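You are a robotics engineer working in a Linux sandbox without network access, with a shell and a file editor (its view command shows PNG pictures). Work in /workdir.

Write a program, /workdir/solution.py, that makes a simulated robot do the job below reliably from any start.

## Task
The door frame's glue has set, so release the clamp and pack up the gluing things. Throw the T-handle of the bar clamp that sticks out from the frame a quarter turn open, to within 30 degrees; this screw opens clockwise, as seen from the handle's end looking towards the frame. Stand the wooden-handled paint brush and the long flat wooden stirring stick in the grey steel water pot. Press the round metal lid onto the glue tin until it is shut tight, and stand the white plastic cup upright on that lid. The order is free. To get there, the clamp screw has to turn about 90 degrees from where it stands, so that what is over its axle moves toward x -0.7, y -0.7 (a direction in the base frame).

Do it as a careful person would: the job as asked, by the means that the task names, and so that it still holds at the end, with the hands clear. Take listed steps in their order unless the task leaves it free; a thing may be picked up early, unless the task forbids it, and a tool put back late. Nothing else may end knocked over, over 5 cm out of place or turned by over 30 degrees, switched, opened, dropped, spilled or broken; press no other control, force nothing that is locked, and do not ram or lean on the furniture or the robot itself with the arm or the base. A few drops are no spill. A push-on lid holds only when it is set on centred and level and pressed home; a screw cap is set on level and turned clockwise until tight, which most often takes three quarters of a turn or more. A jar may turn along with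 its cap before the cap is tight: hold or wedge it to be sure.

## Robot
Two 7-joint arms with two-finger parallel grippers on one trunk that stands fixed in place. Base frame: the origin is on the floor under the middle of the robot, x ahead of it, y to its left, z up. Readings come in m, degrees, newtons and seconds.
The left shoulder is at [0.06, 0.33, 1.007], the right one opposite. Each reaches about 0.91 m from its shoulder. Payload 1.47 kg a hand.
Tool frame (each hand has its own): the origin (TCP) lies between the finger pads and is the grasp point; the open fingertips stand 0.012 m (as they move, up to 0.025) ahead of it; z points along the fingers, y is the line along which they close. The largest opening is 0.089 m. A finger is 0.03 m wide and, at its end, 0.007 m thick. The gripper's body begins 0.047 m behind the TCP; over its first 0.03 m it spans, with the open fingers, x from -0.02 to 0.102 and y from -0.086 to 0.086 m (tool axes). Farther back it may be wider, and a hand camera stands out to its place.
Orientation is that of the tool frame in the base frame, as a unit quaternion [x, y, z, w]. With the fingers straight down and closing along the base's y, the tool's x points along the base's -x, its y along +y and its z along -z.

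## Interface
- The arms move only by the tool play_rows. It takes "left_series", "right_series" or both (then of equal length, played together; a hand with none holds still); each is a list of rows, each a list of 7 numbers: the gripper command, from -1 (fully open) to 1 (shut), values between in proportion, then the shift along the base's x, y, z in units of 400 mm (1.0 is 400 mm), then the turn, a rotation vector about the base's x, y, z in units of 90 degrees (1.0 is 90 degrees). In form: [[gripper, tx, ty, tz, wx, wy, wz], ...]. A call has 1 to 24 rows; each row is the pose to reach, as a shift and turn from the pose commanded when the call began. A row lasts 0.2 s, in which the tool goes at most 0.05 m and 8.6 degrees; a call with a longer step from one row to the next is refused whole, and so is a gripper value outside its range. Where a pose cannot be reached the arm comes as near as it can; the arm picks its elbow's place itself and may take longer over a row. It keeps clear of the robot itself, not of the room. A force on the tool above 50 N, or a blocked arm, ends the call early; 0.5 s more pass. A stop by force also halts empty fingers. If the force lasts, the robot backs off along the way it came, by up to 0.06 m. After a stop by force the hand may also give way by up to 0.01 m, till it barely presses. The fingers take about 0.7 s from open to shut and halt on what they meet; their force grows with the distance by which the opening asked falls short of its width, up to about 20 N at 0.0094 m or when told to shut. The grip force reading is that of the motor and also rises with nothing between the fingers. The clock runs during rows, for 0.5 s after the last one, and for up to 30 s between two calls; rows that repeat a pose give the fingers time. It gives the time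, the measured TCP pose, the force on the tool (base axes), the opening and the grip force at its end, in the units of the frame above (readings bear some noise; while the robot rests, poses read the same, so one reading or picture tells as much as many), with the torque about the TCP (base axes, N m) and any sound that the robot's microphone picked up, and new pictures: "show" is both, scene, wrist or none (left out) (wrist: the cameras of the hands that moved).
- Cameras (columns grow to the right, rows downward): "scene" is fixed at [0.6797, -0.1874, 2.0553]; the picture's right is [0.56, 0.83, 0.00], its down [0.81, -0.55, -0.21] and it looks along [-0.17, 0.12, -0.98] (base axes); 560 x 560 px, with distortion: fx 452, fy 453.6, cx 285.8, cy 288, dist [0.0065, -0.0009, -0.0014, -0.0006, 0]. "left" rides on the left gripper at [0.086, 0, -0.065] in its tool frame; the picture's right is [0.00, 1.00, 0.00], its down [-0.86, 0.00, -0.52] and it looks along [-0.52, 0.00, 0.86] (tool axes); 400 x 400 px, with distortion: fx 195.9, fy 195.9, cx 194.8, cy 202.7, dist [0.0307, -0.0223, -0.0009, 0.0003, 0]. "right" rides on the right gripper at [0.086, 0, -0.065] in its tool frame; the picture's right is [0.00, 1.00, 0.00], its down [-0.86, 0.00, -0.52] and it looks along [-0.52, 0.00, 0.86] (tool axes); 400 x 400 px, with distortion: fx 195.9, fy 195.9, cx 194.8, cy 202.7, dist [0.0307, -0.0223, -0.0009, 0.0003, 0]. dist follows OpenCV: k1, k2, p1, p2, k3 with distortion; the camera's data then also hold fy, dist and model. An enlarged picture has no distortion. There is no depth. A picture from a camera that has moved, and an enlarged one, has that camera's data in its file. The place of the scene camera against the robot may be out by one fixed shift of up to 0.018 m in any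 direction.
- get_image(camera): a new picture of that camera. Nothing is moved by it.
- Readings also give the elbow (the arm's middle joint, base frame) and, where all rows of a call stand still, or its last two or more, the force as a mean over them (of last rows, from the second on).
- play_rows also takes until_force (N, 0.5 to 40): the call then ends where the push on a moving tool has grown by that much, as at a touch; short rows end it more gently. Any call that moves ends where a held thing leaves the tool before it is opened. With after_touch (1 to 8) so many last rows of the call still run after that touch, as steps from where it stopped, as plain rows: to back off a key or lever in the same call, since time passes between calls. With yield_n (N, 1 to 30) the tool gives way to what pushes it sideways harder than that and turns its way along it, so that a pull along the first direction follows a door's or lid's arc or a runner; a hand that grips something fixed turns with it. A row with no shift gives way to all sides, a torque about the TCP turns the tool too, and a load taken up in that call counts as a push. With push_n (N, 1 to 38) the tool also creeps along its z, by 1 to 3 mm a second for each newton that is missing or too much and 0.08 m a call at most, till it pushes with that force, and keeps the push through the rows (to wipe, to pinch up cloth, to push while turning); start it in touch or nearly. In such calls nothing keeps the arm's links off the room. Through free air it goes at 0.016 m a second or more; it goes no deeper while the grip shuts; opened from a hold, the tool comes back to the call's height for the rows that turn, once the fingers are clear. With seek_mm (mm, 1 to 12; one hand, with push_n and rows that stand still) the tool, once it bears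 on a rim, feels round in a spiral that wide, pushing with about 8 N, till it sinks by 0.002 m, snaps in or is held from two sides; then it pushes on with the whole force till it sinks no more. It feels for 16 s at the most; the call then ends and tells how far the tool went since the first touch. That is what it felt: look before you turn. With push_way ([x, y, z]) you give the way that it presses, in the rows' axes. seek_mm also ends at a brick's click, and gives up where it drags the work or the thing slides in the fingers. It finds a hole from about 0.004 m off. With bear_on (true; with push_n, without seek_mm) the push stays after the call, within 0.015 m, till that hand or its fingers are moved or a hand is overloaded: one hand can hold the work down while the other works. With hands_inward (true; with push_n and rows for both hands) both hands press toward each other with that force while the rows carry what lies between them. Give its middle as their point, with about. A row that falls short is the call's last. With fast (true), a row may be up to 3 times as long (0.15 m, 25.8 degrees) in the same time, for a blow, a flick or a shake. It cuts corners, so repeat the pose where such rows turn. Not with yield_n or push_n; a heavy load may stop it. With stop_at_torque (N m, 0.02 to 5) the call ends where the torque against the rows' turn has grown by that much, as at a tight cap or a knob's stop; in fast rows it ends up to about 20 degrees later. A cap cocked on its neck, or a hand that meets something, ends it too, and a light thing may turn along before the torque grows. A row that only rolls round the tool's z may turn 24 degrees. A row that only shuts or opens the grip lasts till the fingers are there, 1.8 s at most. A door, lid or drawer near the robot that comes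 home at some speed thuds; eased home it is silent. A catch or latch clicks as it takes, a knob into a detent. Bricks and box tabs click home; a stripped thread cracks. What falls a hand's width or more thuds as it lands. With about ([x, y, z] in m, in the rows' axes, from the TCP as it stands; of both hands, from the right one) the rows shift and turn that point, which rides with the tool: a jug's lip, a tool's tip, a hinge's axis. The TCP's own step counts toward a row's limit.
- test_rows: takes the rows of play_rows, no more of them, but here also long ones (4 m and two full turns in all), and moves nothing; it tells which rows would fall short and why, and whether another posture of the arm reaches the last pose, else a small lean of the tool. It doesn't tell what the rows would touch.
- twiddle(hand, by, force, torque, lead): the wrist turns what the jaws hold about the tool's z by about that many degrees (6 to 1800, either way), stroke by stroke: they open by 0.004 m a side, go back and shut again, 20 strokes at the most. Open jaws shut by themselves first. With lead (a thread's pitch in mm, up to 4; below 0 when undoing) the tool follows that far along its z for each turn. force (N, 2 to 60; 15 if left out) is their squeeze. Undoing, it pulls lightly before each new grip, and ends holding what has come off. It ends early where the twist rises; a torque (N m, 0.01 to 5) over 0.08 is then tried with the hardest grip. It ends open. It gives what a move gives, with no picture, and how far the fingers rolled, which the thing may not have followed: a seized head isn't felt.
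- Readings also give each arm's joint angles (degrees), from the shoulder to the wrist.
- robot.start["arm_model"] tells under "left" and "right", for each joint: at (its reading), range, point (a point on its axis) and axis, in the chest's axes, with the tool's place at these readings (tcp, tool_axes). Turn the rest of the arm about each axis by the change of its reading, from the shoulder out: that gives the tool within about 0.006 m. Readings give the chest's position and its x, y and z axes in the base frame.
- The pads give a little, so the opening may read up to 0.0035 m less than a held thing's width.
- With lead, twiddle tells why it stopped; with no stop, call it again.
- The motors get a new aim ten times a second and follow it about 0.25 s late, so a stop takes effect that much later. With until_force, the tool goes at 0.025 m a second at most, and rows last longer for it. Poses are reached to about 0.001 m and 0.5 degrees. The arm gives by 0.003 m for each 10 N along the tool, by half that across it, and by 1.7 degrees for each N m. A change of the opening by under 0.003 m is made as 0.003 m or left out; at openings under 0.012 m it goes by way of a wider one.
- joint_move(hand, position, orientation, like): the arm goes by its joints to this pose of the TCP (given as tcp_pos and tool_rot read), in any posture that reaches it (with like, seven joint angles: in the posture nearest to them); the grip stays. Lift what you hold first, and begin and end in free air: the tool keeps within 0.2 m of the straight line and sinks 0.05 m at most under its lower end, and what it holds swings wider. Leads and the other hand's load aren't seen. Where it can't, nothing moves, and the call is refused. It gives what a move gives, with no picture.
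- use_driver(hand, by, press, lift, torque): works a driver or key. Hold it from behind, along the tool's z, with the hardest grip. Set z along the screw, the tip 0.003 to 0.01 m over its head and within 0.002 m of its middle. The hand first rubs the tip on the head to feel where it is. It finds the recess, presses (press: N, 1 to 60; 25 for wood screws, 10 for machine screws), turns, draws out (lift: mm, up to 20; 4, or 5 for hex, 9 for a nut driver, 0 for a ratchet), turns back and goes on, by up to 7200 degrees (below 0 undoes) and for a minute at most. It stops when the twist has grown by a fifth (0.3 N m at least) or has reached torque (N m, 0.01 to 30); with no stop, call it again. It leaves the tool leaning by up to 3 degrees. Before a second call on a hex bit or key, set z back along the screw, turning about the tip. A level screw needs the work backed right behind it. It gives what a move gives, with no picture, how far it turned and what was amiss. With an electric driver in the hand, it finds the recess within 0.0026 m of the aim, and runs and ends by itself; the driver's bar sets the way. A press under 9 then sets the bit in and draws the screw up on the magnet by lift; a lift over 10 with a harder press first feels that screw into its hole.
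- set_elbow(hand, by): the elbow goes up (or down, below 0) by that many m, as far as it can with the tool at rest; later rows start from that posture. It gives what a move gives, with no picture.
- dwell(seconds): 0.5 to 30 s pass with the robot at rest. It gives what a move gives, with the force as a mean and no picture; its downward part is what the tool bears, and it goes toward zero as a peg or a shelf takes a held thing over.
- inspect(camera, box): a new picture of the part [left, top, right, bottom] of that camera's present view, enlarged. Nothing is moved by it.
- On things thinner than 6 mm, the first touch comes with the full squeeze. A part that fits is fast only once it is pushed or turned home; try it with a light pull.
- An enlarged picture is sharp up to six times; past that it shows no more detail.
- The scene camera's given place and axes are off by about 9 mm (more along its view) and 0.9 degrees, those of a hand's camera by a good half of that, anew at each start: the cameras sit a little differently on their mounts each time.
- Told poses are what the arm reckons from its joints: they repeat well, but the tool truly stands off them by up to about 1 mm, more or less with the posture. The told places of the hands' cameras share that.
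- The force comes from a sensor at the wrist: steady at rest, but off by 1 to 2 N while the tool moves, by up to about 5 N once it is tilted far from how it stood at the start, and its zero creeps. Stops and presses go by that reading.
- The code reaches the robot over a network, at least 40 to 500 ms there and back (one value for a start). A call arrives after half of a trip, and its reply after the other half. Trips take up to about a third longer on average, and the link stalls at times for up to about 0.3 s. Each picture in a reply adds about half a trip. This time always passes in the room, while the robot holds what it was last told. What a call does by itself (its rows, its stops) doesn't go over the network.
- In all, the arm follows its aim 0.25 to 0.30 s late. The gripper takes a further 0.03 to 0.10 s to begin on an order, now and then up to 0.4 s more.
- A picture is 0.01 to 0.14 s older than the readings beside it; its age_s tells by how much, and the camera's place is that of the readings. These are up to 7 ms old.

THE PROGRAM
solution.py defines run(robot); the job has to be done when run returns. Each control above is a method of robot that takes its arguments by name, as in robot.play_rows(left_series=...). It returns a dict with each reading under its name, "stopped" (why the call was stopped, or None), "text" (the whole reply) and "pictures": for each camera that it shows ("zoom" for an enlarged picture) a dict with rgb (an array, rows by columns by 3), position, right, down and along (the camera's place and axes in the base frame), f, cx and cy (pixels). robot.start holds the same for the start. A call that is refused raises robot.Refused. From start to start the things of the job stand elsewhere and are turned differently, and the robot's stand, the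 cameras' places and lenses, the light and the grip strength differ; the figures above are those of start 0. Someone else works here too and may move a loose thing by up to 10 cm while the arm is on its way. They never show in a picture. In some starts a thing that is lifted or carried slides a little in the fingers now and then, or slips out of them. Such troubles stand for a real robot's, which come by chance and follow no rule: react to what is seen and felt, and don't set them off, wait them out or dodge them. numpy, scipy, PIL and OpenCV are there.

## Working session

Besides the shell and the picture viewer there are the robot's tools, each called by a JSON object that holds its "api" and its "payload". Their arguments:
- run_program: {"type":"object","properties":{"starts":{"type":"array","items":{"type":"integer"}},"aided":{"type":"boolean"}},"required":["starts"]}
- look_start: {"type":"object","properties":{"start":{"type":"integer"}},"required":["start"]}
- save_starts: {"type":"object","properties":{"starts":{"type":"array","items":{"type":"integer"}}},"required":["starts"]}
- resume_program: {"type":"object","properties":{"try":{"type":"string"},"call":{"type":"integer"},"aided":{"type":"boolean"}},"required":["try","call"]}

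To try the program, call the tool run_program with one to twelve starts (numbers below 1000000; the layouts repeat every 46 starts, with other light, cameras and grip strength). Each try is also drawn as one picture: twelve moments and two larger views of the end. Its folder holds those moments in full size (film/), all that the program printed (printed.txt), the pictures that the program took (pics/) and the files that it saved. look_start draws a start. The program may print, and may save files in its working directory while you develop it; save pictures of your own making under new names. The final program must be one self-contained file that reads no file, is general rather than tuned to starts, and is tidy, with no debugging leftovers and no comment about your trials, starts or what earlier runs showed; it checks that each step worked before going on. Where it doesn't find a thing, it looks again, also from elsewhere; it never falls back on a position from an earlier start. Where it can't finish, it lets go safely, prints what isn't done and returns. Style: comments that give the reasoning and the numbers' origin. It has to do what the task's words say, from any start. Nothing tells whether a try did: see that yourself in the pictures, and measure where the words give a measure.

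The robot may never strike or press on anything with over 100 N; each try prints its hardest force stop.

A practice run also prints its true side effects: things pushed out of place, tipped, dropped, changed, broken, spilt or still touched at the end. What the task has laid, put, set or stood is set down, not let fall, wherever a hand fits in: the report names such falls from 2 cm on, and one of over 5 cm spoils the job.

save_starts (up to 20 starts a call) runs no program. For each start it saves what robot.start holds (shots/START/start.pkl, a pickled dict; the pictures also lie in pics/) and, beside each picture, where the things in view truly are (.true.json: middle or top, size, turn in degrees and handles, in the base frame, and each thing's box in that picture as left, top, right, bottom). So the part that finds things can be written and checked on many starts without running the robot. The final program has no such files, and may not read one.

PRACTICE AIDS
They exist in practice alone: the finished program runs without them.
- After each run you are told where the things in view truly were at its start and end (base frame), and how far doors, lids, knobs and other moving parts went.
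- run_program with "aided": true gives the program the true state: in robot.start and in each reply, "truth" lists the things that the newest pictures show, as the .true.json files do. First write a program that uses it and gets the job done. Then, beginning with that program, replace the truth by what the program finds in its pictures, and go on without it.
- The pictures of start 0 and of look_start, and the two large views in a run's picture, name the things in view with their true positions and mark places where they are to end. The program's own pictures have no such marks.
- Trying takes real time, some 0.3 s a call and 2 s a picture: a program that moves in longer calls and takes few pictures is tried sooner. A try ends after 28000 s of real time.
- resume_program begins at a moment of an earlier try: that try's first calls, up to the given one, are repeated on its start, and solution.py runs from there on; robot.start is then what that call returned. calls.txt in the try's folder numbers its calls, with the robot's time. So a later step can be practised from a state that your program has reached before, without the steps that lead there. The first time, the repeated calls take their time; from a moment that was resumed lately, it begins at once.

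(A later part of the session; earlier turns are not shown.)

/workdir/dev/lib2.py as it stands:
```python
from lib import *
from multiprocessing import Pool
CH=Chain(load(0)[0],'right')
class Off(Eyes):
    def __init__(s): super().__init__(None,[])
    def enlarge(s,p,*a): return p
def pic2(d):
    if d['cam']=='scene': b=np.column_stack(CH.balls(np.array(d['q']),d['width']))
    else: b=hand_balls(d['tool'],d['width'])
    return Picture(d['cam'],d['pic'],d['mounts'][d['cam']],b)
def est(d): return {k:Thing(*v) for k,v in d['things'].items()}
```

```bash
cd /workdir; sed -n 1,440p src/e_job.py
```

```text
# ------------------------------------------------------------------------------------ the job

PARK = np.array([-110.0, -35.0, 0.0, 115.0, 0.0, 100.0, 0.0])    # folded high, out to its own side
AZIMUTHS = range(0, 360, 20)
# What is looked at, how the hand is turned from pointing straight out, and from how far.
CALIBRATION_VIEWS = (("pot", 90, 0.22), ("tin", -90, 0.22), ("cup", 0, 0.24), ("tin", 90, 0.3), ("lid", 0, 0.3))
DRAG_OPENING = 0.02     # two fingertips side by side keep what they drag from spinning
OVERHANG = 0.030        # of the lid over the frame's edge: a good bite, its middle still 25 mm in
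AWKWARD, HOPELESS = 4.5, 9.0    # costs of a grasp: a gap of millimetres and a joint near its limit; no way
CUP_GRIP = 0.071        # 5 mm under the rim's width: the thin cup gives and is held with about 8 N
TRIES = 12              # for each step; a thing may slip out of the fingers several times running


@dataclass
class Rod:
    """The brush or the stick.  Its own frame: x toward the end that goes down, z out of its face."""
    half_length: float
    half_width: float
    thickness: float
    grips: dict         # where it may be held (along x from its middle): its width there
    widths: tuple       # the limits of the opening when the fingers hold it
    opening: float      # of the fingers as they come down around it
    either_end: bool    # whether it may stand on either end

    def lying(self, thing):
        """Its own frame when it lies on the bench."""
        return pose(at_height(thing.place, BENCH + self.thickness / 2), turn(thing.azimuth * UP))

    def line(self, thing):
        """Points on the bench under its middle line."""
        return at_height(thing.place, BENCH) + np.outer(np.linspace(-1, 1, 13), self.half_length * thing.along)


RODS = {"brush": Rod(0.111, 0.026, 0.017, {-0.06: 0.028, -0.045: 0.024}, (0.015, 0.036), 0.05, False),
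        "stick": Rod(0.151, 0.0105, 0.008, {-0.07: 0.02, -0.035: 0.02, -0.105: 0.02, 0.0: 0.02},
                     (0.005, 0.026), 0.042, True)}
STEPS = {"handle": "open the clamp", "lid": "press the lid onto the tin", "cup": "stand the cup on the lid",
         "brush": "stand the brush in the pot", "stick": "stand the stick in the pot"}


def fingertips_at(point, azimuth, tilt, opening):
    """The tool's pose at which the fingertips just touch a level face at this point."""
    tool = hand_pose(point, azimuth, tilt)
    corner = (FINGER_HALF - 0.001) * abs(np.sin(np.radians(tilt)))      # the tips' edges are bevelled
    return shifted(backed(tool, tip_ahead(opening)), corner * UP)


def rod_grasp(rod, thing, end, grip, pitch):
    """The tool's pose to take a lying rod at, and the rod's own frame.

    The fingers point toward one end (1 or -1) by pitch, and the camera is on that end's side.  If
    that end goes down, the hand is above its grip once the rod is upright, and keeps the foot in view.
    """
    azimuth = thing.azimuth + 180.0 * (end < 0)
    frame = rod.lying(replace(thing, azimuth=azimuth) if rod.either_end else thing)
    # Tilted, the fingers cover the rod best about 9 mm behind the middle of their tips.
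    point = at_height(thing.place, BENCH) + grip * frame[:3, 0] + 0.009 * min(pitch / 30, 1) * flat(azimuth)
    return fingertips_at(point, azimuth, pitch, rod.grips[grip]), frame


def rod_balls(rod, held):
    """Balls that cover a rod, in the tool frame; held is the rod's pose in that frame."""
    radius = max(rod.thickness / 2, 0.008)
    side = max(rod.half_width - radius, 0.0)
    points = np.unique([[x, y * side * (x > 0), 0.0] for y in (-1, 1)
                        for x in np.linspace(radius - rod.half_length, rod.half_length - radius, 9)], axis=0)
    return np.column_stack([apply(held, points), np.full(len(points), radius)])


class Job:
    """The steps of the job, and what is known of the room and of how far the work has got."""

    def __init__(self, robot):
        self.arms = [Arm(robot, "right"), Arm(robot, "left")]
        self.eyes = Eyes(robot, self.arms)
        self.things = self.eyes.things
        self.clutter, self.hidden_clutter = [], []      # as the scene camera sees it, and where that is blind
        self.done, self.unseen = set(), set()
        self.scene = None           # the last survey's picture
        self.before = {}            # for each rod that has left its place, the picture from before that
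        self.begun, self.failed = [], []        # first poses of the ways begun in this step, and of failed ones
        self.pot_side = None        # azimuth from the pot to the hand that stood the first rod in it
        # A refused picture or a fit that breaks down is mended like any trouble, by a new look.
        self.mishaps = Trouble, robot.Refused, ValueError

    # -------------------------------------------------------------------- the room and planning

    def thing_solid(self, name):
        """The room that a thing takes up, as it lies or as its step has left it."""
        thing, done = self.things[name], name in self.done
        if name == "handle":        # while it is unsure how the bar stands, both ways count
            return Solid(thing.place, AXLE + 0.012 + BAR_HALF, 0.012, thing.azimuth, (0.01, BAR_HALF * (not done)))
        if name in RODS and done:       # it leans somewhere over the pot
            return Solid(self.things["pot"].place - 0.02 * thing.along, POT_FLOOR + 2 * RODS[name].half_length, 0.035,
                         thing.azimuth, (0.02, 0.0) if name == "brush" else (0.09, 0.06))
        if name in RODS:
            halves = RODS[name].half_length, RODS[name].half_width
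            return Solid(thing.place, thing.place[2], 0.0, thing.azimuth, halves)
        radius = {"tin": TIN_RADIUS, "lid": LID_RADIUS, "cup": CUP_RADIUS, "pot": POT_RADIUS}[name]
        return Solid(thing.place, thing.place[2], radius)

    def solids(self, arm, without=()):
        """What this arm has to keep clear of, while the other one is parked."""
        other = self.arms[1 - self.arms.index(arm)]
        solids = {"plate": Solid(np.array([0.01, 0.0]), 0.745, halves=(0.14, 0.42)),
                  "mast": Solid(np.array([-0.05, 0.0]), 2.0, 0.05),
                  "other arm": Solid(other.chain.shoulder, 1.4, 0.16)}
        if other.parked:
            solids["other hand"] = Solid((other.chain.shoulder + other.place) / 2, 1.5, 0.25)
        if "frame" not in self.things:      # nothing seen yet: stay over all that a bench may hold
            return {**solids, "bench": Solid(np.zeros(2), 1.0, halves=(2.0, 2.0))}
        solids.update(bench_solids(self.things["frame"]))
        solids.update({f"clutter {count}": solid for count, solid in enumerate(self.clutter + self.hidden_clutter)})
        solids.update({name: self.thing_solid(name) for name in self.things if name != "frame"})
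        return {name: solid for name, solid in solids.items() if name not in without}

    def park(self, arm):
        """Fold the arm out of the other one's way and out of the scene camera's view of the things."""
        if not arm.parked:
            arm.travel(PARK, self.solids(arm))
            arm.parked = True

    def rate(self, ways, opening, touched=(), without=(), arm=None):
        """The ways that can be gone, best first.  Calling in the other arm costs a little."""
        rated = []
        for each in ([arm] if arm else self.arms) if ways else ():
            extra = 0.0 if each is self.arms[0] else 1.5
            rated += [replace(way, cost=way.cost + extra)
                      for way in rate_ways(each, ways, self.solids(each, without), opening, touched)]
        return sorted(rated, key=lambda way: way.cost)

    def begin(self, ways, opening, touched=(), without=(), arm=None):
        """Take an arm to the first pose of the best way that the robot agrees to, and return it."""
        def cost(way):      # to come again from within 0.1 m and about 25 degrees of a failure costs more
            return way.cost + sum(np.abs((way.poses[0] - each) * [1, 1, 1, 4]).max() < 0.4 for each in self.failed)

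        refusal = "no way within reach"
        for way in sorted(self.rate(ways, opening, touched, without, arm), key=cost)[:6]:
            arm = way.arm
            self.park(self.arms[1 - self.arms.index(arm)])
            if opening != arm.opening:
                arm.grip(opening)
            try:
                arm.travel(way.posture, self.solids(arm, without if arm.taken else ()), way.poses[0])
            except NoRoute as trouble:
                refusal = str(trouble)
                continue
            if arm.can_go(way.poses[1:]):
                self.begun.append(way.poses[0])
                return way
        raise NoRoute(refusal)

    def approach(self, name, make_way, choices, opening, touched=(), without=(), arm=None):
        """Bring a hand to a way's second pose, close by a thing that two looks in a row show at rest.

        make_way(thing, *choice) lays a way out.  It is laid out again after each look; if the
        thing is no longer about where the plan had it, the planning begins again.
        """
        choices = list(choices)
        for _ in range(4):
            planned = self.things[name]
            ways = [replace(make_way(planned, *choice), note=choice) for choice in choices]
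            way = self.begin(ways, opening, touched, without, arm)
            for looks in range(5):
                last, thing = self.things[name], self.eyes.look(way.arm, name)
                if apart(thing.place, planned.place) > 0.02 or abs(wrap(thing.azimuth - planned.azimuth)) > 8:
                    break
                way = replace(way, poses=make_way(thing, *way.note).poses)
                way.arm.move(way.poses[1])
                if looks and apart(thing.place, last.place) < 0.004:
                    return way
            way.arm.move(way.poses[0])
        raise Trouble(f"the {name} does not stay in one place")

    # ------------------------------------------------------------------------------ looking round

    def view(self, target, azimuths=AZIMUTHS, distance=0.28):
        """A picture from a hand's camera over the target, as steep as can be; None if out of reach."""
        arm, target, ways = self.arms[0], at_height(target, TIN_TOP), []
        for azimuth, lean in product(azimuths, (-30, -15, 0, 15, 30)):
            sight = hand_pose(target, azimuth, lean)[:3, 2]
            axes = hand_pose(target, azimuth, lean + CAMERA_LEAN)[:3, :3]
            ways.append(Way([pose(target - distance * sight - axes @ CAMERA_PLACE, axes)], (lean / 20) ** 2))
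        try:
            self.begin(ways, FULL_OPEN, arm=arm)
        except NoRoute:
            return None
        return self.eyes.picture(arm)

    def locate(self, name, scene):
        """Find a thing in the scene picture, or else with a hand's camera from several places."""
        def seen_in(picture):
            on_tin = name in self.things and name != "tin" and self.things[name].place[2] > TIN_TOP
            return picture and (on_tin and self.eyes.follow(name, picture) or self.eyes.find(name, picture))

        centre, reach = self.eyes.region(name)
        targets = [self.things[name].place] if name in self.things else []
        targets += [centre] + [centre + 0.45 * reach * flat(azimuth) for azimuth in (0, 90, 180, 270)]
        if seen_in(scene) or any(seen_in(self.view(target)) for target in targets):
            return True
        self.unseen.add(name)
        return False

    def survey(self):
        """With the arms out of the way, see where everything is and whether what was done still holds."""
        for arm in self.arms:
            self.park(arm)
        scene, things = self.eyes.picture(), self.things
        self.scene, self.unseen = scene, set()
        for name in ("frame", "handle"):
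            if name not in things and not self.locate(name, scene) and name == "frame":
                raise Trouble("the door frame is not to be seen")
        # What stands on top hides what is under it, and has gone along if the tin was moved.
        for name, under in (("cup", ("lid", "tin")), ("lid", ("tin",)), ("tin", ())):
            last = things.get(name)
            if self.locate(name, scene) and under and things[name].place[2] > TIN_TOP:
                if last and last.place[2] > TIN_TOP and apart(things[name].place, last.place) > 0.02:
                    for each in under:
                        things[each] = Thing(things[each].place + at_height(things[name].place - last.place, 0.0))
                break
            if name not in self.unseen:
                self.done.discard(name)
        if self.done & set(RODS):       # they hide part of its rim, so it may go unnoticed where it was
            self.eyes.find("pot", scene)
        else:
            self.locate("pot", scene)
        for name in RODS:
            stands = name in self.before and "pot" in things and self.eyes.stands(name, self.before[name], scene)
            if not (stands and name in self.done) and self.locate(name, scene):
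                self.done.discard(name)
            elif stands:        # it may also have slipped out of the fingers into the pot
                self.done.add(name)
                self.unseen.discard(name)
            if name not in self.done:       # else the other rod, once in the pot, could pass for it
                self.before.pop(name, None)
        self.clutter = self.clutter_in(scene)

    def clutter_in(self, picture):
        frame = bench_solids(self.things["frame"])
        known = [self.thing_solid(name) for name in self.things if name != "frame"]
        return self.eyes.clutter(picture, known + [frame["stile"], frame["rail"]])

    def calibrate(self):
        """Look at the round things from several sides and heights, to learn how the cameras really sit.

        These views also show the clutter that lies where the scene camera is blind.
        """
        arm, views = self.arms[0], []
        names = [name for name in ("lid", "tin", "cup", "pot") if name in self.things]
        for name, side, distance in CALIBRATION_VIEWS:
            if name in names:
                target = self.things[name].place
                azimuths = bearing(target - arm.chain.shoulder) + side + np.array([0, -20, 20])
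                picture = self.view(target, azimuths, distance)
                if picture:
                    views.append(picture)
                    for each in names:
                        self.eyes.follow(each, picture, 0.06)
        self.eyes.calibrate()
        # The last view shows the frame's corner from close by, where the lid will be slid over its edge.
        close = self.eyes.follow("frame", self.eyes.picture(arm), 0.06)
        self.park(arm)
        for name in ("handle",) if close else ("frame", "handle"):
            self.eyes.find(name, self.eyes.picture())
        self.survey()
        for picture in views:
            picture.set_right(self.eyes.mounts[arm.side])
            self.hidden_clutter += [solid for solid in self.clutter_in(picture)
                                    if np.isnan(self.scene.tones_at(solid.centre[None, None])).any()]

    # ---------------------------------------------------------------------- touching and holding

    def land(self, arm, goal, slack, force=2.0):
        """Lower the hand till it touches, which should be at the goal; returns how much higher it was."""
        if arm.place[2] > goal[2, 3] + slack + 0.006:
            arm.move(shifted(goal, (slack + 0.004) * UP), step=0.02)
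        if not arm.feel(shifted(goal, -slack * UP), force):
            raise Trouble("the hand met nothing where it should have touched")
        high = arm.place[2] - goal[2, 3]
        if high > slack:
            raise Trouble("the hand touched something too early")
        return high

    def lift(self, arm, height, opening):
        """Lift what has been gripped, noting how to put it back should the rest go wrong."""
        arm.taken = way = Way([shifted(arm.pose, height * UP), arm.pose], note=opening, posture=arm.posture)
        arm.move(way.poses[0], step=0.01)
        way.posture = arm.posture
        if not arm.holds():
            raise Trouble("it slipped out of the fingers")

    def drag(self, name, strokes, azimuths):
        """Slide a flat thing along with the fingertips, by the cheapest stroke that can be made.

        strokes(thing) lists them: where to touch down, the shift, how much deeper than the first
        touch to go, and the cost.  The hand's azimuths count from the thing's own.
        """
        def make_way(thing, number, azimuth, tilt):
            (point, shift, depth, cost), azimuth = strokes(thing)[number], thing.azimuth + azimuth
            if depth > 0 and tilt:      # tilted fingers press with the corners on the hand's side
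                point = point + 0.013 * np.cos(np.radians(tilt)) * flat(azimuth)
            start = fingertips_at(point, azimuth, tilt, DRAG_OPENING)
            lifted = shifted(start, shift + 0.035 * UP)
            return Way([shifted(backed(start, 0.09), 0.02 * UP), shifted(start, 0.035 * UP), start,
                        shifted(start, shift), lifted, backed(lifted, 0.07)], cost + (tilt / 30) ** 2)

        choices = product(range(len(strokes(self.things[name]))), azimuths, (0, 15, 30, 45, 55))
        way = self.approach(name, make_way, choices, DRAG_OPENING,
                            (name, "bench") + ("stile", "rail", "tin") * (name == "lid"))
        arm, thing = way.arm, self.things[name]
        _, shift, depth, _ = strokes(thing)[way.note[0]]
        start = shifted(way.poses[2], (self.land(arm, way.poses[2], 0.005) - depth) * UP)
        arm.push(start, shifted(start, shift), step=0.006)
        arm.move(*way.poses[4:])
        top = BENCH + THICKNESS[name] if on_edge(name, thing) else thing.place[2]
        self.things[name] = replace(thing, place=at_height(thing.place + shift, top))
        self.eyes.look(arm, name)

    # -------------------------------------------------------------------------------- the clamp

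    def open_clamp(self):
        """Push one end of the T-handle down and round with the shut fingers; about 2 N turn it.

        The handle's azimuth points along the screw to the frame.  Seen that way the screw opens
        clockwise, so the end on the right has to go down.  The hand leans to that side, the more so
        the farther the bar has turned, which keeps it clear of the end that rises.
        """
        def on_bar(handle, angle, lean, aside, roll, gap=0.0):
            tilt = lean + (50.0 - lean) * angle / 90.0
            spoke = turn(angle * handle.along) @ -handle.across
            face = np.cross(spoke, handle.along)
            corner = 0.007 * abs(np.sin(np.radians(tilt - angle)))      # a fingertip is 7 mm thick
            point = handle.place + 0.062 * spoke + (BAR_RADIUS + corner + gap) * face
            tool = hand_pose(point, handle.azimuth + 90, tilt, roll) @ pose(np.zeros(3), turn([0, aside, 0]))
            return backed(tool, tip_ahead(0.0))

        def make_way(handle, *style):
            arc = [on_bar(handle, angle, *style) for angle in (0, 30, 60, 90)]
            away = shifted(arc[-1], -0.03 * handle.across)
            return Way([on_bar(handle, 0, *style, 0.13), on_bar(handle, 0, *style, 0.06), *arc,
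                        away, shifted(away, 0.17 * UP)], abs(style[1]) / 25)

        styles = product((10, 30), (0, -15, 15, -30, 30), (90, -90))
        way = self.begin([replace(make_way(self.things["handle"], *style), note=style) for style in styles],
                         0.0, without=("handle",))
        arm = way.arm
        for pushes in range(4):
            angle = self.eyes.bar_angle(arm)
            handle = self.things["handle"]
            if abs(angle - 90) < 20:        # the angle is seen to within 10 degrees, and 30 are allowed
                return
            if not -25 < angle < 90 or pushes == 3:
                break
            # The bar may be a little higher than it looks, and the fingers have to start above it.
            angle -= 10
            arm.move(on_bar(handle, angle, *way.note, 0.03))
            arm.push(*(on_bar(handle, each, *way.note) for each in np.linspace(angle, 91, 10)))
            arm.move(*make_way(handle, *way.note).poses[-2:])
        raise Trouble(f"the clamp's handle stands at {angle:.0f} degrees")

    # ---------------------------------------------------------------------------------- the lid

    def overhang(self, lid):
        """How far the lid lies out over the edge of the frame, or of the bench if it is down there."""
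        frame = self.things["frame"]
        edge = 0.0 if lid.place[2] > FRAME else BENCH_MARGIN
        return (lid.place - frame.place) @ frame.across + LID_RADIUS - edge

    def slide_lid_out(self):
        """The lid is too wide for the jaws and too flat to lift: slide it out over the frame's edge."""
        frame = self.things["frame"]

        def strokes(lid):
            along = (lid.place - frame.place) @ frame.along
            wanted = np.clip(along, 0.05, 0.085) if lid.place[2] > FRAME else min(along, -0.09)
            shift = (OVERHANG - self.overhang(lid)) * frame.across + (wanted - along) * frame.along
            # Pressed a little behind its middle it cannot tip over the edge; it creeps back by 8 %.
            return [(lid.place - 0.008 * frame.across, 1.08 * shift, 0.0012, 0.0)]

        for _ in range(4):
            if abs(self.overhang(self.things["lid"]) - OVERHANG) < 0.006:
                return
            self.drag("lid", strokes, AZIMUTHS)
        raise Trouble("the lid does not slide to the edge")

    def carry_lid(self):
        """Pinch the overhanging part with level fingers and lay the lid on the tin's rim."""
        frame, lid, tin = (self.things[name] for name in ("frame", "lid", "tin"))
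        inside = LID_RADIUS - self.overhang(lid)     # from the lid's middle to the edge under it
        ways = []
        for skew, roll, swing in product((0, -10, 10, -20, 20, -30, 30), (90, -90), range(-120, 121, 20)):
            azimuth = frame.azimuth - 90 + skew
            # The lower finger stops 3 mm short of the frame's side, and later 4 mm outside the tin.
            reach = (inside + 0.003 + FINGER_HALF * abs(np.sin(np.radians(skew)))) / np.cos(np.radians(skew))
            pinch = hand_pose(lid.place - LID_THICK / 2 * UP, azimuth, 90, roll)
            pinch = backed(pinch, reach + tip_ahead(0.024))
            laid = hand_pose(tin.place + LID_THICK / 2 * UP, azimuth + swing, 90, roll)
            laid = backed(laid, TIN_RADIUS + 0.004 + tip_ahead(0.018))
            over = shifted(laid, 0.03 * UP)
            ways.append(Way([shifted(backed(pinch, 0.05), 0.11 * UP), backed(pinch, 0.05), pinch,
                             shifted(pinch, (over[2, 3] - pinch[2, 3]) * UP), over, laid, backed(laid, 0.045),
                             shifted(backed(laid, 0.045), 0.08 * UP)],
                            (skew / 20) ** 2 + abs(swing) / 90, note=reach))
        way = self.begin(ways, 0.024, touched=("stile", "bench", "tin"), without=("lid",))
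        arm, pinch, laid = way.arm, way.poses[2], way.poses[5]
        if self.eyes.moved("lid") or self.eyes.moved("tin"):
            raise Trouble("the lid or the tin has been moved")
        arm.move(way.poses[1], backed(pinch, 0.035))
        if arm.feel(pinch, 3.0):
            if apart(arm.place, pinch[:3, 3]) > 0.006:
                raise Trouble("the fingers ran into something beside the lid")
            arm.move(backed(arm.pose, 0.002))
        arm.grip(0.0)
        if not 0.004 < arm.width < 0.012:
            raise Trouble("the fingers missed the lid")
        self.lift(arm, 0.015, 0.024)
        arm.move(*way.poses[3:5], step=0.025)
        self.land(arm, laid, 0.008, 1.5)
        arm.taken = None
        arm.grip(0.018)
        middle = backed(arm.pose, -way.note - tip_ahead(0.024))[:3, 3]
        self.things["lid"] = Thing(at_height(middle, TIN_TOP + LID_THICK))
        arm.move(backed(arm.pose, 0.045), step=0.01)
        arm.move(way.poses[7])

    def seat_lid(self):
        """Slide the lid over the rim till its plug drops into the opening, which centres it."""
        tin = self.things["tin"]

        def strokes(lid):
            # Pressed behind its middle it stays level.  Once it has dropped in, the fingers slip on.
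            toward = unit(at_height(tin.place - lid.place, 0.0))
            return [(lid.place - 0.01 * toward, (1.08 * apart(tin.place, lid.place) + 0.003) * toward, 0.0015, 0.0)]

        for _ in range(4):
            if apart(self.things["lid"].place, tin.place) < 0.004:      # the two are seen to within 2 mm each
                return
            self.drag("lid", strokes, AZIMUTHS)
```

```bash
cd /workdir; sed -n 441,860p src/e_job.py
```

```text
    def press_lid(self):
        """Press the middle of the lid harder and harder, till it snaps home; tells whether it is shut."""
        def make_way(lid, azimuth):
            touch = fingertips_at(at_height(lid.place, LID_SHUT), azimuth, 0, DRAG_OPENING)
            return Way([shifted(touch, 0.09 * UP), shifted(touch, 0.03 * UP), touch, shifted(touch, -0.005 * UP)])
        way = self.approach("lid", make_way, product(AZIMUTHS), DRAG_OPENING, touched=("lid", "tin"))
        arm, touch = way.arm, way.poses[2]
        rest = arm.force
        self.land(arm, touch, 0.006)
        for _ in range(24):
            push = arm.force - rest
            # The arm gives sideways as it presses; going with that force keeps the tin from tipping.
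            # It gives 0.3 mm a newton, so each step of 2.5 mm adds 8 N at the most.
            arm.push(shifted(arm.aim, 0.0003 * at_height(push, 0.0) - 0.0025 * UP))
            snapped = "snap" in arm.text or "click" in arm.text
            if snapped or (arm.force - rest)[2] > 44.0:     # a push fit takes 45 N at the most
                break
        arm.push(shifted(touch, 0.007 * UP))
        high = self.land(arm, touch, 0.006)
        arm.move(way.poses[0])
        # Loose in the opening the lid stands 1 mm higher than shut, and on the rim 3 mm.
        return snapped or high < 0.0008

    def shut_tin(self):
        """Bring the lid onto the tin unless it lies there, centre it and press it home."""
        if self.things["lid"].place[2] < TIN_TOP:
            self.slide_lid_out()
            self.carry_lid()
        self.seat_lid()
        if not self.press_lid():
            raise Trouble("the lid did not snap home")
        self.things["lid"] = Thing(at_height(self.things["lid"].place, LID_SHUT))

    # ---------------------------------------------------------------------------------- the cup

    def stack_cup(self):
        """Take the cup just under its rim, lightly, and set it down on the middle of the lid."""
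        def make_way(cup, azimuth, tilt, swing):
            grasp = hand_pose(cup.place - 0.006 * UP, azimuth, tilt)
            placed = hand_pose(self.things["lid"].place + (CUP_HEIGHT - 0.006) * UP, azimuth + swing, tilt)
            over, lifted = shifted(placed, 0.025 * UP), shifted(grasp, 0.03 * UP)
            # A stretched arm cannot lift straight up, so a far cup comes nearer as it rises.
            share = 1.0 - 0.2 / max(apart(cup.place, placed[:3, 3]), 0.2)
            high = shifted(grasp, at_height(share * (placed - grasp)[:3, 3], over[2, 3] - grasp[2, 3]))
            return Way([backed(grasp, 0.13), backed(grasp, 0.07), grasp, lifted, high, over, placed,
                        backed(placed, 0.08), shifted(backed(placed, 0.1), 0.03 * UP)],
                       ((tilt - 35) / 20) ** 2 + abs(swing) / 120)

        def on_lid(cup):
            return cup.place[2] > TIN_TOP and apart(cup.place, self.things["lid"].place) < 0.02

        if on_lid(self.things["cup"]):
            return
        way = self.approach("cup", make_way, product(AZIMUTHS, (20, 35, 45, 55, 62), range(-120, 121, 30)),
                            FULL_OPEN, touched=("cup",))
        arm, placed = way.arm, way.poses[6]
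        if arm.feel(way.poses[2], 2.5):
            raise Trouble("a finger met the cup's rim")
        arm.grip(CUP_GRIP)
        if not arm.holds() or arm.width > 0.08:
            raise Trouble("the fingers missed the cup")
        self.lift(arm, 0.03, FULL_OPEN)
        if self.eyes.moved("lid"):
            self.things["tin"] = Thing(at_height(self.things["lid"].place, TIN_TOP))
            raise Trouble("the tin has been moved")
        arm.move(*way.poses[4:6], step=0.025)
        self.land(arm, placed, 0.012, 1.5)
        arm.taken = None
        arm.grip(FULL_OPEN)
        self.things["cup"] = Thing(self.things["lid"].place + CUP_HEIGHT * UP)
        arm.move(backed(arm.pose, 0.08), step=0.02)
        if not on_lid(self.eyes.look(arm, "cup")):
            raise Trouble("the cup is not on the middle of the lid")
        arm.move(way.poses[8])

    # -------------------------------------------------------------------------- brush and stick

    def ways_into_pot(self, name, held, nudge=0.0):
        """Ways to stand the held rod in the pot, with the hand on any side and nudged toward that side.

        The first rod is leant away from the hand.  That leaves a gap for the second one, whose
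        middle is 12 mm to the hand's side at the rim, and 20 mm at the floor.
        """
        rod, pot, ways = RODS[name], self.things["pot"], []
        sides = AZIMUTHS if self.pot_side is None else self.pot_side + np.arange(-30, 31, 15)
        for side in sides:
            toward = flat(side)

            def tool_at(height, lean, aside=0.0):
                foot = at_height(pot.place, height) + (aside + nudge) * toward
                if self.pot_side is not None:
                    foot += (0.02 - 0.09 * (height - POT_FLOOR)) * flat(self.pot_side)
                axes = turn(-lean * np.cross(UP, toward)) @ np.column_stack([-UP, np.cross(toward, -UP), toward])
                return pose(foot - rod.half_length * axes[:, 0], axes) @ np.linalg.inv(held)
            leant = tool_at(POT_FLOOR + 0.002, 6.0)
            away = shifted(backed(leant, 0.05), 0.02 * toward)
            ways.append(Way([tool_at(POT_TOP + 0.055, 0, 0.06), tool_at(POT_TOP + 0.035, 0), tool_at(POT_FLOOR, 0),
                             leant, away, shifted(away, 0.04 * toward + 0.03 * UP)],
                            0.0 if self.pot_side is None else abs(side - self.pot_side) / 40,
                            rod_balls(rod, held), side))
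        return ways

    def ways_onto_bench(self, name, held, spots):
        """Ways to lay the held rod down at any of the spots, each of which comes with its cost."""
        rod, ways = RODS[name], []
        for cost, spot in spots:
            laid = rod.lying(spot) @ np.linalg.inv(held)
            ways.append(Way([shifted(laid, 0.11 * UP), laid, shifted(laid, 0.07 * UP)], cost, rod_balls(rod, held)))
        return ways

    def rod_styles(self, name, spots=None):
        """The grasps (end, place on the rod, pitch) in which it can be stood in the pot, and their costs.

        With spots given, the grasps in which it can be laid down at one of them.
        """
        rod, styles = RODS[name], {}
        ends = (1, -1) if spots and not rod.either_end else (1,)
        pitches = (55, 45, 30, 15, 0) if spots else (45, 30, 15, 0)
        for end, (rank, grip), pitch in product(ends, enumerate(rod.grips), pitches):
            grasp, frame = rod_grasp(rod, self.things[name], end, grip, pitch)
            held = np.linalg.inv(grasp) @ frame
            ways = self.ways_onto_bench(name, held, spots) if spots else self.ways_into_pot(name, held)
            touched = ("bench",) if spots else ("pot", "bench", "brush")
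            for best in self.rate(ways, rod.opening, touched, (name,), self.arms[0])[:1]:
                for each in (1, -1) if rod.either_end else (end,):
                    styles[each, grip, pitch] = best.cost + 0.5 * rank + ((pitch - 30) / 30) ** 2
        if not styles and not spots:
            raise NoRoute(f"no way to stand the {name} in the pot")
        return styles

    def way_to_rod(self, name, thing, style, cost):
        grasp = rod_grasp(RODS[name], thing, *style)[0]
        inward = unit(at_height(self.arms[0].chain.shoulder - thing.place, 0.0))
        return Way([shifted(grasp, 0.11 * UP + 0.03 * inward), shifted(grasp, 0.04 * UP), grasp], cost)

    def strains(self, name, styles, things):
        """For each way that the rod might lie, what its best grasp would cost over an easy one."""
        easy, result = min(styles.values()), np.full(len(things), HOPELESS)
        ways = [replace(self.way_to_rod(name, thing, style, cost - easy), note=number)
                for number, thing in enumerate(things) for style, cost in styles.items()]
        for way in reversed(self.rate(ways, RODS[name].opening, ("bench",), (name,), self.arms[0])):
            result[way.note] = way.cost
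        return result

    def gaps(self, name, lines, without=()):
        """How far the rod would be from each other thing, if it lay on each of these lines."""
        solids = self.solids(self.arms[0], (name, "bench", *without)).values()
        return np.array([solid.distance(lines).min(-1) for solid in solids]) - RODS[name].half_width

    def on_bench(self, lines):
        """Whether all of a line lies safely inside the bench's front edge."""
        frame = self.things["frame"]
        return ((lines - frame.place) @ frame.across).max(-1) < -0.01

    def free_spots(self, name, styles):
        """Where the rod could lie in plain view with room around it and be easy to take, and the costs."""
        thing, shoulder = self.things[name], self.arms[0].chain.shoulder
        grid = level_grid(self.eyes.region(name)[0], np.arange(-0.3, 0.31, 0.05)).reshape(-1, 3)
        # Between 0.35 and 0.7 m from the shoulder the hand can be turned most freely.
        spots = [Thing(at_height(place, thing.place[2]), azimuth) for place in grid
                 if 0.35 < apart(place, shoulder) < 0.7 for azimuth in range(0, 360, 30)]
        lines = np.array([RODS[name].line(spot) for spot in spots])
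        gaps = self.gaps(name, lines).min(0)
        free = (gaps > 0.02) & self.on_bench(lines) & np.isfinite(self.scene.tones_at(lines)).all((1, 2))
        costs = 20 * np.maximum(0.07 - gaps, 0) + [3 * apart(spot.place, thing.place) for spot in spots]
        numbers = sorted(np.flatnonzero(free), key=lambda number: costs[number])[:150]
        strains = self.strains(name, styles, [spots[number] for number in numbers])
        return sorted(((costs[number] + strain, spots[number]) for number, strain in zip(numbers, strains)
                       if strain < AWKWARD - 1), key=lambda each: each[0])[:30]

    def lay_rod_anew(self, name, styles, spots):
        """Take the rod in one of these grasps, and lay it down at one of the spots."""
        arm, (held, _) = self.arms[0], self.pick_rod(name, styles)
        way = self.begin(self.ways_onto_bench(name, held, spots), arm.opening, ("bench",), (name,), arm)
        arm.move(shifted(way.poses[1], 0.025 * UP), step=0.02)
        arm.feel(shifted(way.poses[1], -0.006 * UP), 3.0)
        arm.taken, arm.load = None, NO_LOAD
        arm.grip(RODS[name].opening)
        arm.move(way.poses[2], step=0.02)
        self.survey()

    def drag_rod(self, name, styles, strain):
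        """Drag the rod to where it is easier to take than with this strain; tells whether there was a way."""
        rod, thing, shoulder, options = RODS[name], self.things[name], self.arms[0].chain.shoulder, []
        shifts = [length * flat(azimuth) for azimuth, length in product(range(0, 360, 30), (0.05, 0.1))]
        moved = [replace(thing, place=thing.place + shift) for shift in shifts]
        for shift, then in zip(shifts, self.strains(name, styles, moved)):
            swept = rod.line(thing) + np.linspace(0, 1, 9)[:, None, None] * shift
            gaps, firm = self.gaps(name, swept), self.gaps(name, swept, RODS)     # the other rod may give way
            if firm.min() > min(0.015, firm[:, 0].min() - 0.002) and self.on_bench(swept[-1]):
                nearer = apart(thing.place, shoulder) - apart(thing.place + shift, shoulder)
                # A pushed rod may also turn, which swings its ends by up to 5 cm.
                closing = (gaps[:, 0].clip(max=0.05) - gaps.min(1)).max()
                options.append((then + 5 * np.linalg.norm(shift) - 8 * nearer + 40 * max(closing, 0.0), shift))
        options = sorted((each for each in options if each[0] < strain), key=lambda each: each[0])[:12]

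        def strokes(seen):
            if apart(seen.place, thing.place) > 0.02:
                raise Trouble(f"the {name} has been moved")
            # Sweeping it squarely from behind is surest.  Where there is no room for that, it is pressed on.
            result = [(seen.place, shift, 0.002, cost + 4.0) for cost, shift in options]
            for cost, shift in options:
                side = np.sign(shift @ thing.across) * thing.across
                if unit(shift) @ side > 0.45:
                    behind = at_height(seen.place, BENCH) - (rod.half_width + FINGER_HALF + 0.005) * side
                    result.append((behind, shift + 0.007 * side, -0.002, cost + 4.0 * (1 - unit(shift) @ side)))
            return result
        # With the fingertips side by side along the rod, it does not spin.  The brush is wide enough
        # to be pressed on with them in any direction.
        try:
            self.drag(name, strokes, range(0, 360, 15) if name == "brush" else (-105, -90, -75, 75, 90, 105))
        except NoRoute:
            return False
        return True

    def lay_brush_flat(self):
        """Nudge a brush that stands on its narrow side over, toward the side that has more room.

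        The fingertips pass 33 mm over the bench at the ferrule; the brush tips after 11 mm, and
        comes to lie about 34 mm aside.  Where they have no room there, bristles or handle will do.
        """
        places = ((0.03, 0.033, 0.0), (0.085, 0.033, 2.0), (-0.075, 0.014, 5.0))    # along it, height, cost

        def strokes(brush):
            result = []
            for side, (along, height, cost) in product((brush.across, -brush.across), places):
                fallen = RODS["brush"].line(brush) + 0.034 * side
                behind = at_height(brush.place, BENCH) + along * brush.along - (FINGER_HALF + 0.016) * side
                cost += 100 * max(0.03 - self.gaps("brush", fallen).min(), 0.0) + 5 * (not self.on_bench(fallen))
                result.append((behind, 0.034 * side, -height, cost))
            return result
        self.drag("brush", strokes, range(0, 360, 15))

    def lay_stick_flat(self, arm):
        """Roll the hand that has gripped the stick on its edge, and let go; tells whether there was a way.

        From 21 degrees on the stick sinks onto its face.  A mere nudge would slide it along upright.
        """
        stick, ways = self.things["stick"], []
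        pivot = at_height(backed(arm.pose, -tip_ahead(arm.width))[:3, 3], BENCH)
        for angle in (40, -40, 30, -30):
            # Opened to 20 mm, the lower finger's back is 17 mm from the middle and has to clear the bench.
            rise, axes = 0.017 * abs(np.sin(np.radians(angle))) * UP, turn(angle * stick.along)
            rolled = pose(pivot + rise - axes @ pivot, axes) @ arm.pose
            ways.append(Way([arm.pose, shifted(arm.pose, rise), rolled, backed(rolled, 0.04)], 40 / abs(angle)))
        for way in rate_ways(arm, ways, self.solids(arm, ("stick",)), 0.02, ("bench",), arm.posture)[:1]:
            arm.move(*way.poses[1:3], step=0.01)
            arm.grip(0.02)
            arm.move(way.poses[3], step=0.005)
            return True
        return False

    def ready_rod(self, name):
        """See to a rod that lies too far out, the wrong way round or too close to other things.

        Gives the grasps in which it can be stood in the pot.
        """
        if on_edge(name, self.things[name]):
            self.lay_brush_flat()
        styles = self.rod_styles(name)
        for _ in range(4):
            lying = [self.things[name]]
            strain = self.strains(name, styles, lying)[0]
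            if strain < AWKWARD:
                break
            spots = self.free_spots(name, styles)
            others = spots and self.rod_styles(name, spots)
            if others and self.strains(name, others, lying)[0] < strain - 1:
                self.lay_rod_anew(name, others, spots)
            elif not self.drag_rod(name, others or styles, strain):
                break
        return styles

    def pick_rod(self, name, styles):
        """Pick the rod up in one of these grasps; gives its pose in the hand, and the grasp's end."""
        rod, arm = RODS[name], self.arms[0]
        way = self.approach(name, lambda thing, *style: self.way_to_rod(name, thing, style, styles[style]),
                            styles, rod.opening, (name, "bench"), arm=arm)
        self.land(arm, way.poses[2], 0.005)
        arm.move(shifted(arm.pose, 0.0015 * UP))
        arm.grip(0.0)
        if not rod.widths[0] < arm.width < rod.widths[1]:
            raise Trouble(f"the fingers missed the {name}")
        held = np.linalg.inv(arm.pose) @ rod_grasp(rod, self.things[name], *way.note)[1]
        held[1, 3] = 0.0        # the fingers have centred it
        if arm.width < 0.013:       # the stick stands on its edge; held so, it barely fits in beside the brush
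            if self.lay_stick_flat(arm):
                raise Trouble("the stick stood on its edge and had to be turned over")
            held = shifted(held, 0.006 * held[:3, 2])       # its middle is 6 mm higher
        self.before[name] = self.scene
        self.lift(arm, 0.04, rod.opening)
        arm.load = rod_balls(rod, held)
        # It rises straight up unless the arm is too stretched for that, or a tall thing stands close by.
        exits = [Way([arm.pose, shifted(arm.pose, 0.07 * UP + aside)], 10 * np.linalg.norm(aside), arm.load)
                 for aside in [np.zeros(3)] + [0.03 * flat(azimuth) for azimuth in range(0, 360, 45)]]
        exits = rate_ways(arm, exits, self.solids(arm, (name,)), arm.width, posture=arm.posture) or exits
        arm.move(exits[0].poses[1], step=0.02)
        return held, way.note[0]

    def stand_in_pot(self, name):
        """Pick the rod up, lower it by feel to the pot's floor, lean it on the rim and let go."""
        if name == "brush" and not {"stick"} & (self.done | self.unseen):
            # Once the brush stands, it may bar the way to a stick that lies far out.
            self.ready_rod("stick")
        rod, arm, (held, end) = RODS[name], self.arms[0], self.pick_rod(name, self.ready_rod(name))
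        # A rod that has pivoted unseen between the pads misses toward the hand, or away from it.
        for nudge in (0.0, -0.009, 0.009, -0.018, 0.0):
            held = self.eyes.in_hand(arm, name, held, end)
            arm.load = rod_balls(rod, held)
            way = self.begin(self.ways_into_pot(name, held), arm.opening, ("pot", "bench", "brush"), (name,), arm)
            if self.eyes.moved("pot"):
                continue
            held = self.eyes.in_hand(arm, name, held, end)
            poses = next(each for each in self.ways_into_pot(name, held, nudge) if each.note == way.note).poses
            arm.move(poses[1], step=0.02)
            arm.feel(shifted(poses[2], -0.035 * UP), 1.5)
            if 0.005 < arm.place[2] - poses[2][2, 3] < 0.06:        # well under the rim: ease the other rod aside
                arm.feel(shifted(poses[2], -0.004 * UP), 3.0)
            high = arm.place[2] - poses[2][2, 3]
            # The bench feels like the pot's floor, so it is seen to that the rod has not been turned aside.
            foot = apply(arm.pose @ self.eyes.in_hand(arm, name, held, end), np.array([[rod.half_length, 0, 0]]))[0]
            inside = apart(foot, self.things["pot"].place) < POT_RADIUS + 0.005 and not self.eyes.moved("pot")
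            # 3 cm short of the floor its foot is still 6 cm deep in the pot; it is wedged by the other rod.
            if inside and high < 0.03:
                break
            arm.move(poses[1], poses[0], step=0.02)
        else:
            raise Trouble(f"the {name} does not go down into the pot")
        arm.feel(shifted(poses[3], (arm.pose - poses[2])[:3, 3]), 1.5)
        arm.taken, arm.load = None, NO_LOAD
        arm.grip(0.045)
        self.done.add(name)
        self.pot_side = way.note if self.pot_side is None else self.pot_side
        self.things[name] = Thing(self.things["pot"].place, way.note)
        arm.move(*poses[4:], step=0.02)

    # ------------------------------------------------------------------------- all of the steps

    def withdraw(self, arm):
        """Draw the hand back from whatever it is at: along the fingers, then up, as far as the arm can."""
        for goal in (backed(arm.pose, 0.05), shifted(backed(arm.pose, 0.06), 0.07 * UP)):
            try:
                arm.move(goal, step=0.02)
            except Trouble:
                pass

    def put_back(self, arm):
        """Set what is still in the hand down where it was taken from, and let go."""
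        way = arm.taken
        if arm.holds():
            try:
                arm.move(shifted(arm.pose, np.clip(1.12 - arm.place[2], 0.0, 0.13) * UP), step=0.02)
                arm.travel(way.posture, self.solids(arm, RODS), way.poses[0])
                arm.feel(shifted(way.poses[1], -0.005 * UP), 2.0)
            except Trouble as trouble:
                print(f"  could not put it back: {trouble}")
        arm.taken, arm.load = None, NO_LOAD
        arm.grip(way.note)

    def let_go(self):
        """Leave the hands empty and clear of whatever they were at."""
        for arm in self.arms:
            if arm.taken:
                self.put_back(arm)
            if not arm.parked:
                if arm.holds():
                    arm.grip(min(arm.width + 0.015, FULL_OPEN))
                self.withdraw(arm)

    def attempt(self, name, *actions):
        """Do the actions; after trouble, tell of it and get the hands clear.  Tells whether all went well."""
        self.begun = []
        try:
            for action in actions:
                action()
            return True
        except self.mishaps as trouble:
            print(f"{name}: {trouble}")
        self.failed += self.begun[-1:]
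        try:
            self.let_go()
        except self.mishaps as trouble:
            print(f"{name}: while drawing back: {trouble}")
        return False

    def work(self):
        """Take the first step that is open and can be done, look the bench over, and so on."""
        steps = {"handle": (self.open_clamp, ()), "lid": (self.shut_tin, ("tin",)), "cup": (self.stack_cup, ("lid",)),
                 "brush": (lambda: self.stand_in_pot("brush"), ("pot",)),
                 "stick": (lambda: self.stand_in_pot("stick"), ("pot",))}
        tries = dict.fromkeys(steps, 0)
        if not any(self.attempt("looking round", self.survey, self.calibrate) for _ in range(3)):
            return
        while True:
            ready = [name for name, (_, needs) in steps.items()
                     if name not in self.done and tries[name] < TRIES and (name != "cup" or "lid" in self.done)
                     and {name, *needs} <= set(self.things) - self.unseen]
            if not ready:
                return
            name = ready[0]
            tries[name] += 1
            if self.attempt(name, steps[name][0]):
                self.done.add(name)
            if not any(self.attempt("looking round", self.survey) for _ in range(3)):
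                return


def run(robot):
    """Do the job, and tell of whatever is left undone."""
    job = Job(robot)
    job.work()
    for name, step in STEPS.items():
        if name not in job.done:
            print(f"Not done: {step}.")
        elif name in job.unseen:
            print(f"Done, but not seen to hold at the end: {step}.")
```

```bash
cd /workdir; cat dev/t20.py; cat /tmp/m.py; cat /tmp/ed.py; ls runs/033_start1018/pics | tail -40; tail -30 runs/033_start1018/calls.txt | cut -c1-200; python3 /tmp/m.py runs/033_start1018 205_scene 211_right 213_right 215_right
```

```text
from lib2 import *
import json
def loadp(d,n,width=0.042):
    j=json.load(open('/workdir/runs/%s/pics/%s.json'%(d,n))); j['rgb']=cv2.imread('/workdir/runs/%s/pics/%s.png'%(d,n))[...,::-1]
    for k in ('position','right','down','along'): j[k]=np.array(j[k])
    cam=pose(j['position'],np.column_stack([j['right'],j['down'],j['along']]))
    m=pose(CAMERA_PLACE,np.column_stack([[0,1,0],unit(np.array([-0.856,0,-0.518])),unit(np.array([-0.518,0,0.856]))]))
    return Picture('right',j,np.zeros(6),hand_balls(cam@np.linalg.inv(m),width) if 'right' in n else NO_LOAD)
if __name__=='__main__':
    true=Thing(np.array([0.732,-0.517,0.808]),39.0)
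    for n in ('274_right','276_right','286_right','350_right'):
        p=loadp('032_start1011',n); e=Off(); e.things['stick']=true
        s=e.follow('stick',p); th=e.things['stick']; print(n,round(s,2),((th.place-true.place)@true.along*1000).round(1))
        for sh in outlines('stick',true):
            a,sc=p.fit_lying(sh,true); b,sb=p.fit_stick(sh,true); print('   lying',round(sc,2),((a.place-true.place)@true.along*1000).round(1),'stick',round(sb,2),((b.place-true.place)@true.along*1000).round(1))
        thing=p.fit_lying(SHAPES['stick'],true)[0]; runs=np.arange(-0.3,0.3,0.002); line=thing.place+np.outer(runs,thing.along)
        l,m,r=p.tones_at(np.array([line+a*thing.across for a in (0.02,0,-0.02)]))
        for nm,w in (('L',strength(WOOD,m-l)),('R',strength(WOOD,m-r))): print('  ',nm,''.join('?' if np.isnan(x) else str(int(np.clip(x,0,0.99)*10)) for x in w[::3]))
import sys,cv2,numpy as np
d=sys.argv[1]; tiles=[]
for n in sys.argv[2:]:
    im=cv2.resize(cv2.imread('/workdir/runs/%s/pics/%s.png'%(d,n)),(400,400)); cv2.putText(im,n,(5,20),0,0.6,(0,0,255),2); tiles.append(im)
while len(tiles)%4: tiles.append(0*tiles[0])
cv2.imwrite('/workdir/viz/a.png',np.vstack([np.hstack(tiles[i:i+4]) for i in range(0,len(tiles),4)]))
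import re
def sub(f,a,b):
    p='/workdir/src/'+f; s=open(p).read(); assert s.count(a)==1,(f,a,s.count(a)); open(p,'w').write(s.replace(a,b))
328_right.json
328_right.png
336_scene.json
336_scene.png
337_zoom.json
337_zoom.png
338_right.json
338_right.png
342_right.json
342_right.png
343_scene.json
343_scene.png
344_zoom.json
344_zoom.png
350_scene.json
350_scene.png
351_zoom.json
351_zoom.png
352_zoom.json
352_zoom.png
356_right.json
356_right.png
358_right.json
358_right.png
360_right.json
360_right.png
362_right.json
362_right.png
363_zoom.json
363_zoom.png
370_right.json
370_right.png
371_zoom.json
371_zoom.png
376_right.json
376_right.png
377_zoom.json
377_zoom.png
378_zoom.json
378_zoom.png
316 360.6 s joint_move
317 362.8 s joint_move
318 362.9 s get_image
319 363.3 s inspect
320 363.4 s inspect
321 365.8 s play_rows
322 368.5 s joint_move
323 371.2 s joint_move
324 371.3 s get_image
325 374.1 s joint_move
326 374.1 s get_image
327 376.6 s joint_move
328 376.7 s get_image
329 379.2 s joint_move
330 379.2 s get_image
331 379.7 s inspect
332 382.1 s joint_move
333 384.4 s joint_move
334 386.0 s joint_move
335 387.6 s joint_move
336 388.7 s joint_move
337 388.8 s get_image
338 389.2 s inspect
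339 390.6 s joint_move
340 392.4 s joint_move
341 394.6 s joint_move
342 396.5 s joint_move
343 396.6 s get_image
344 397.1 s inspect
345 397.7 s inspect[ WARN:0@0.006] global loadsave.cpp:275 findDecoder imread_('/workdir/runs/runs/033_start1018/pics/205_scene.png'): can't open/read file: check file path/integrity
Traceback (most recent call last):
  File "/tmp/m.py", line 4, in <module>
    im=cv2.resize(cv2.imread('/workdir/runs/%s/pics/%s.png'%(d,n)),(400,400)); cv2.putText(im,n,(5,20),0,0.6,(0,0,255),2); tiles.append(im)
cv2.error: OpenCV(4.12.0) /io/opencv/modules/imgproc/src/resize.cpp:4208: error: (-215:Assertion failed) !ssize.empty() in function 'resize'
```

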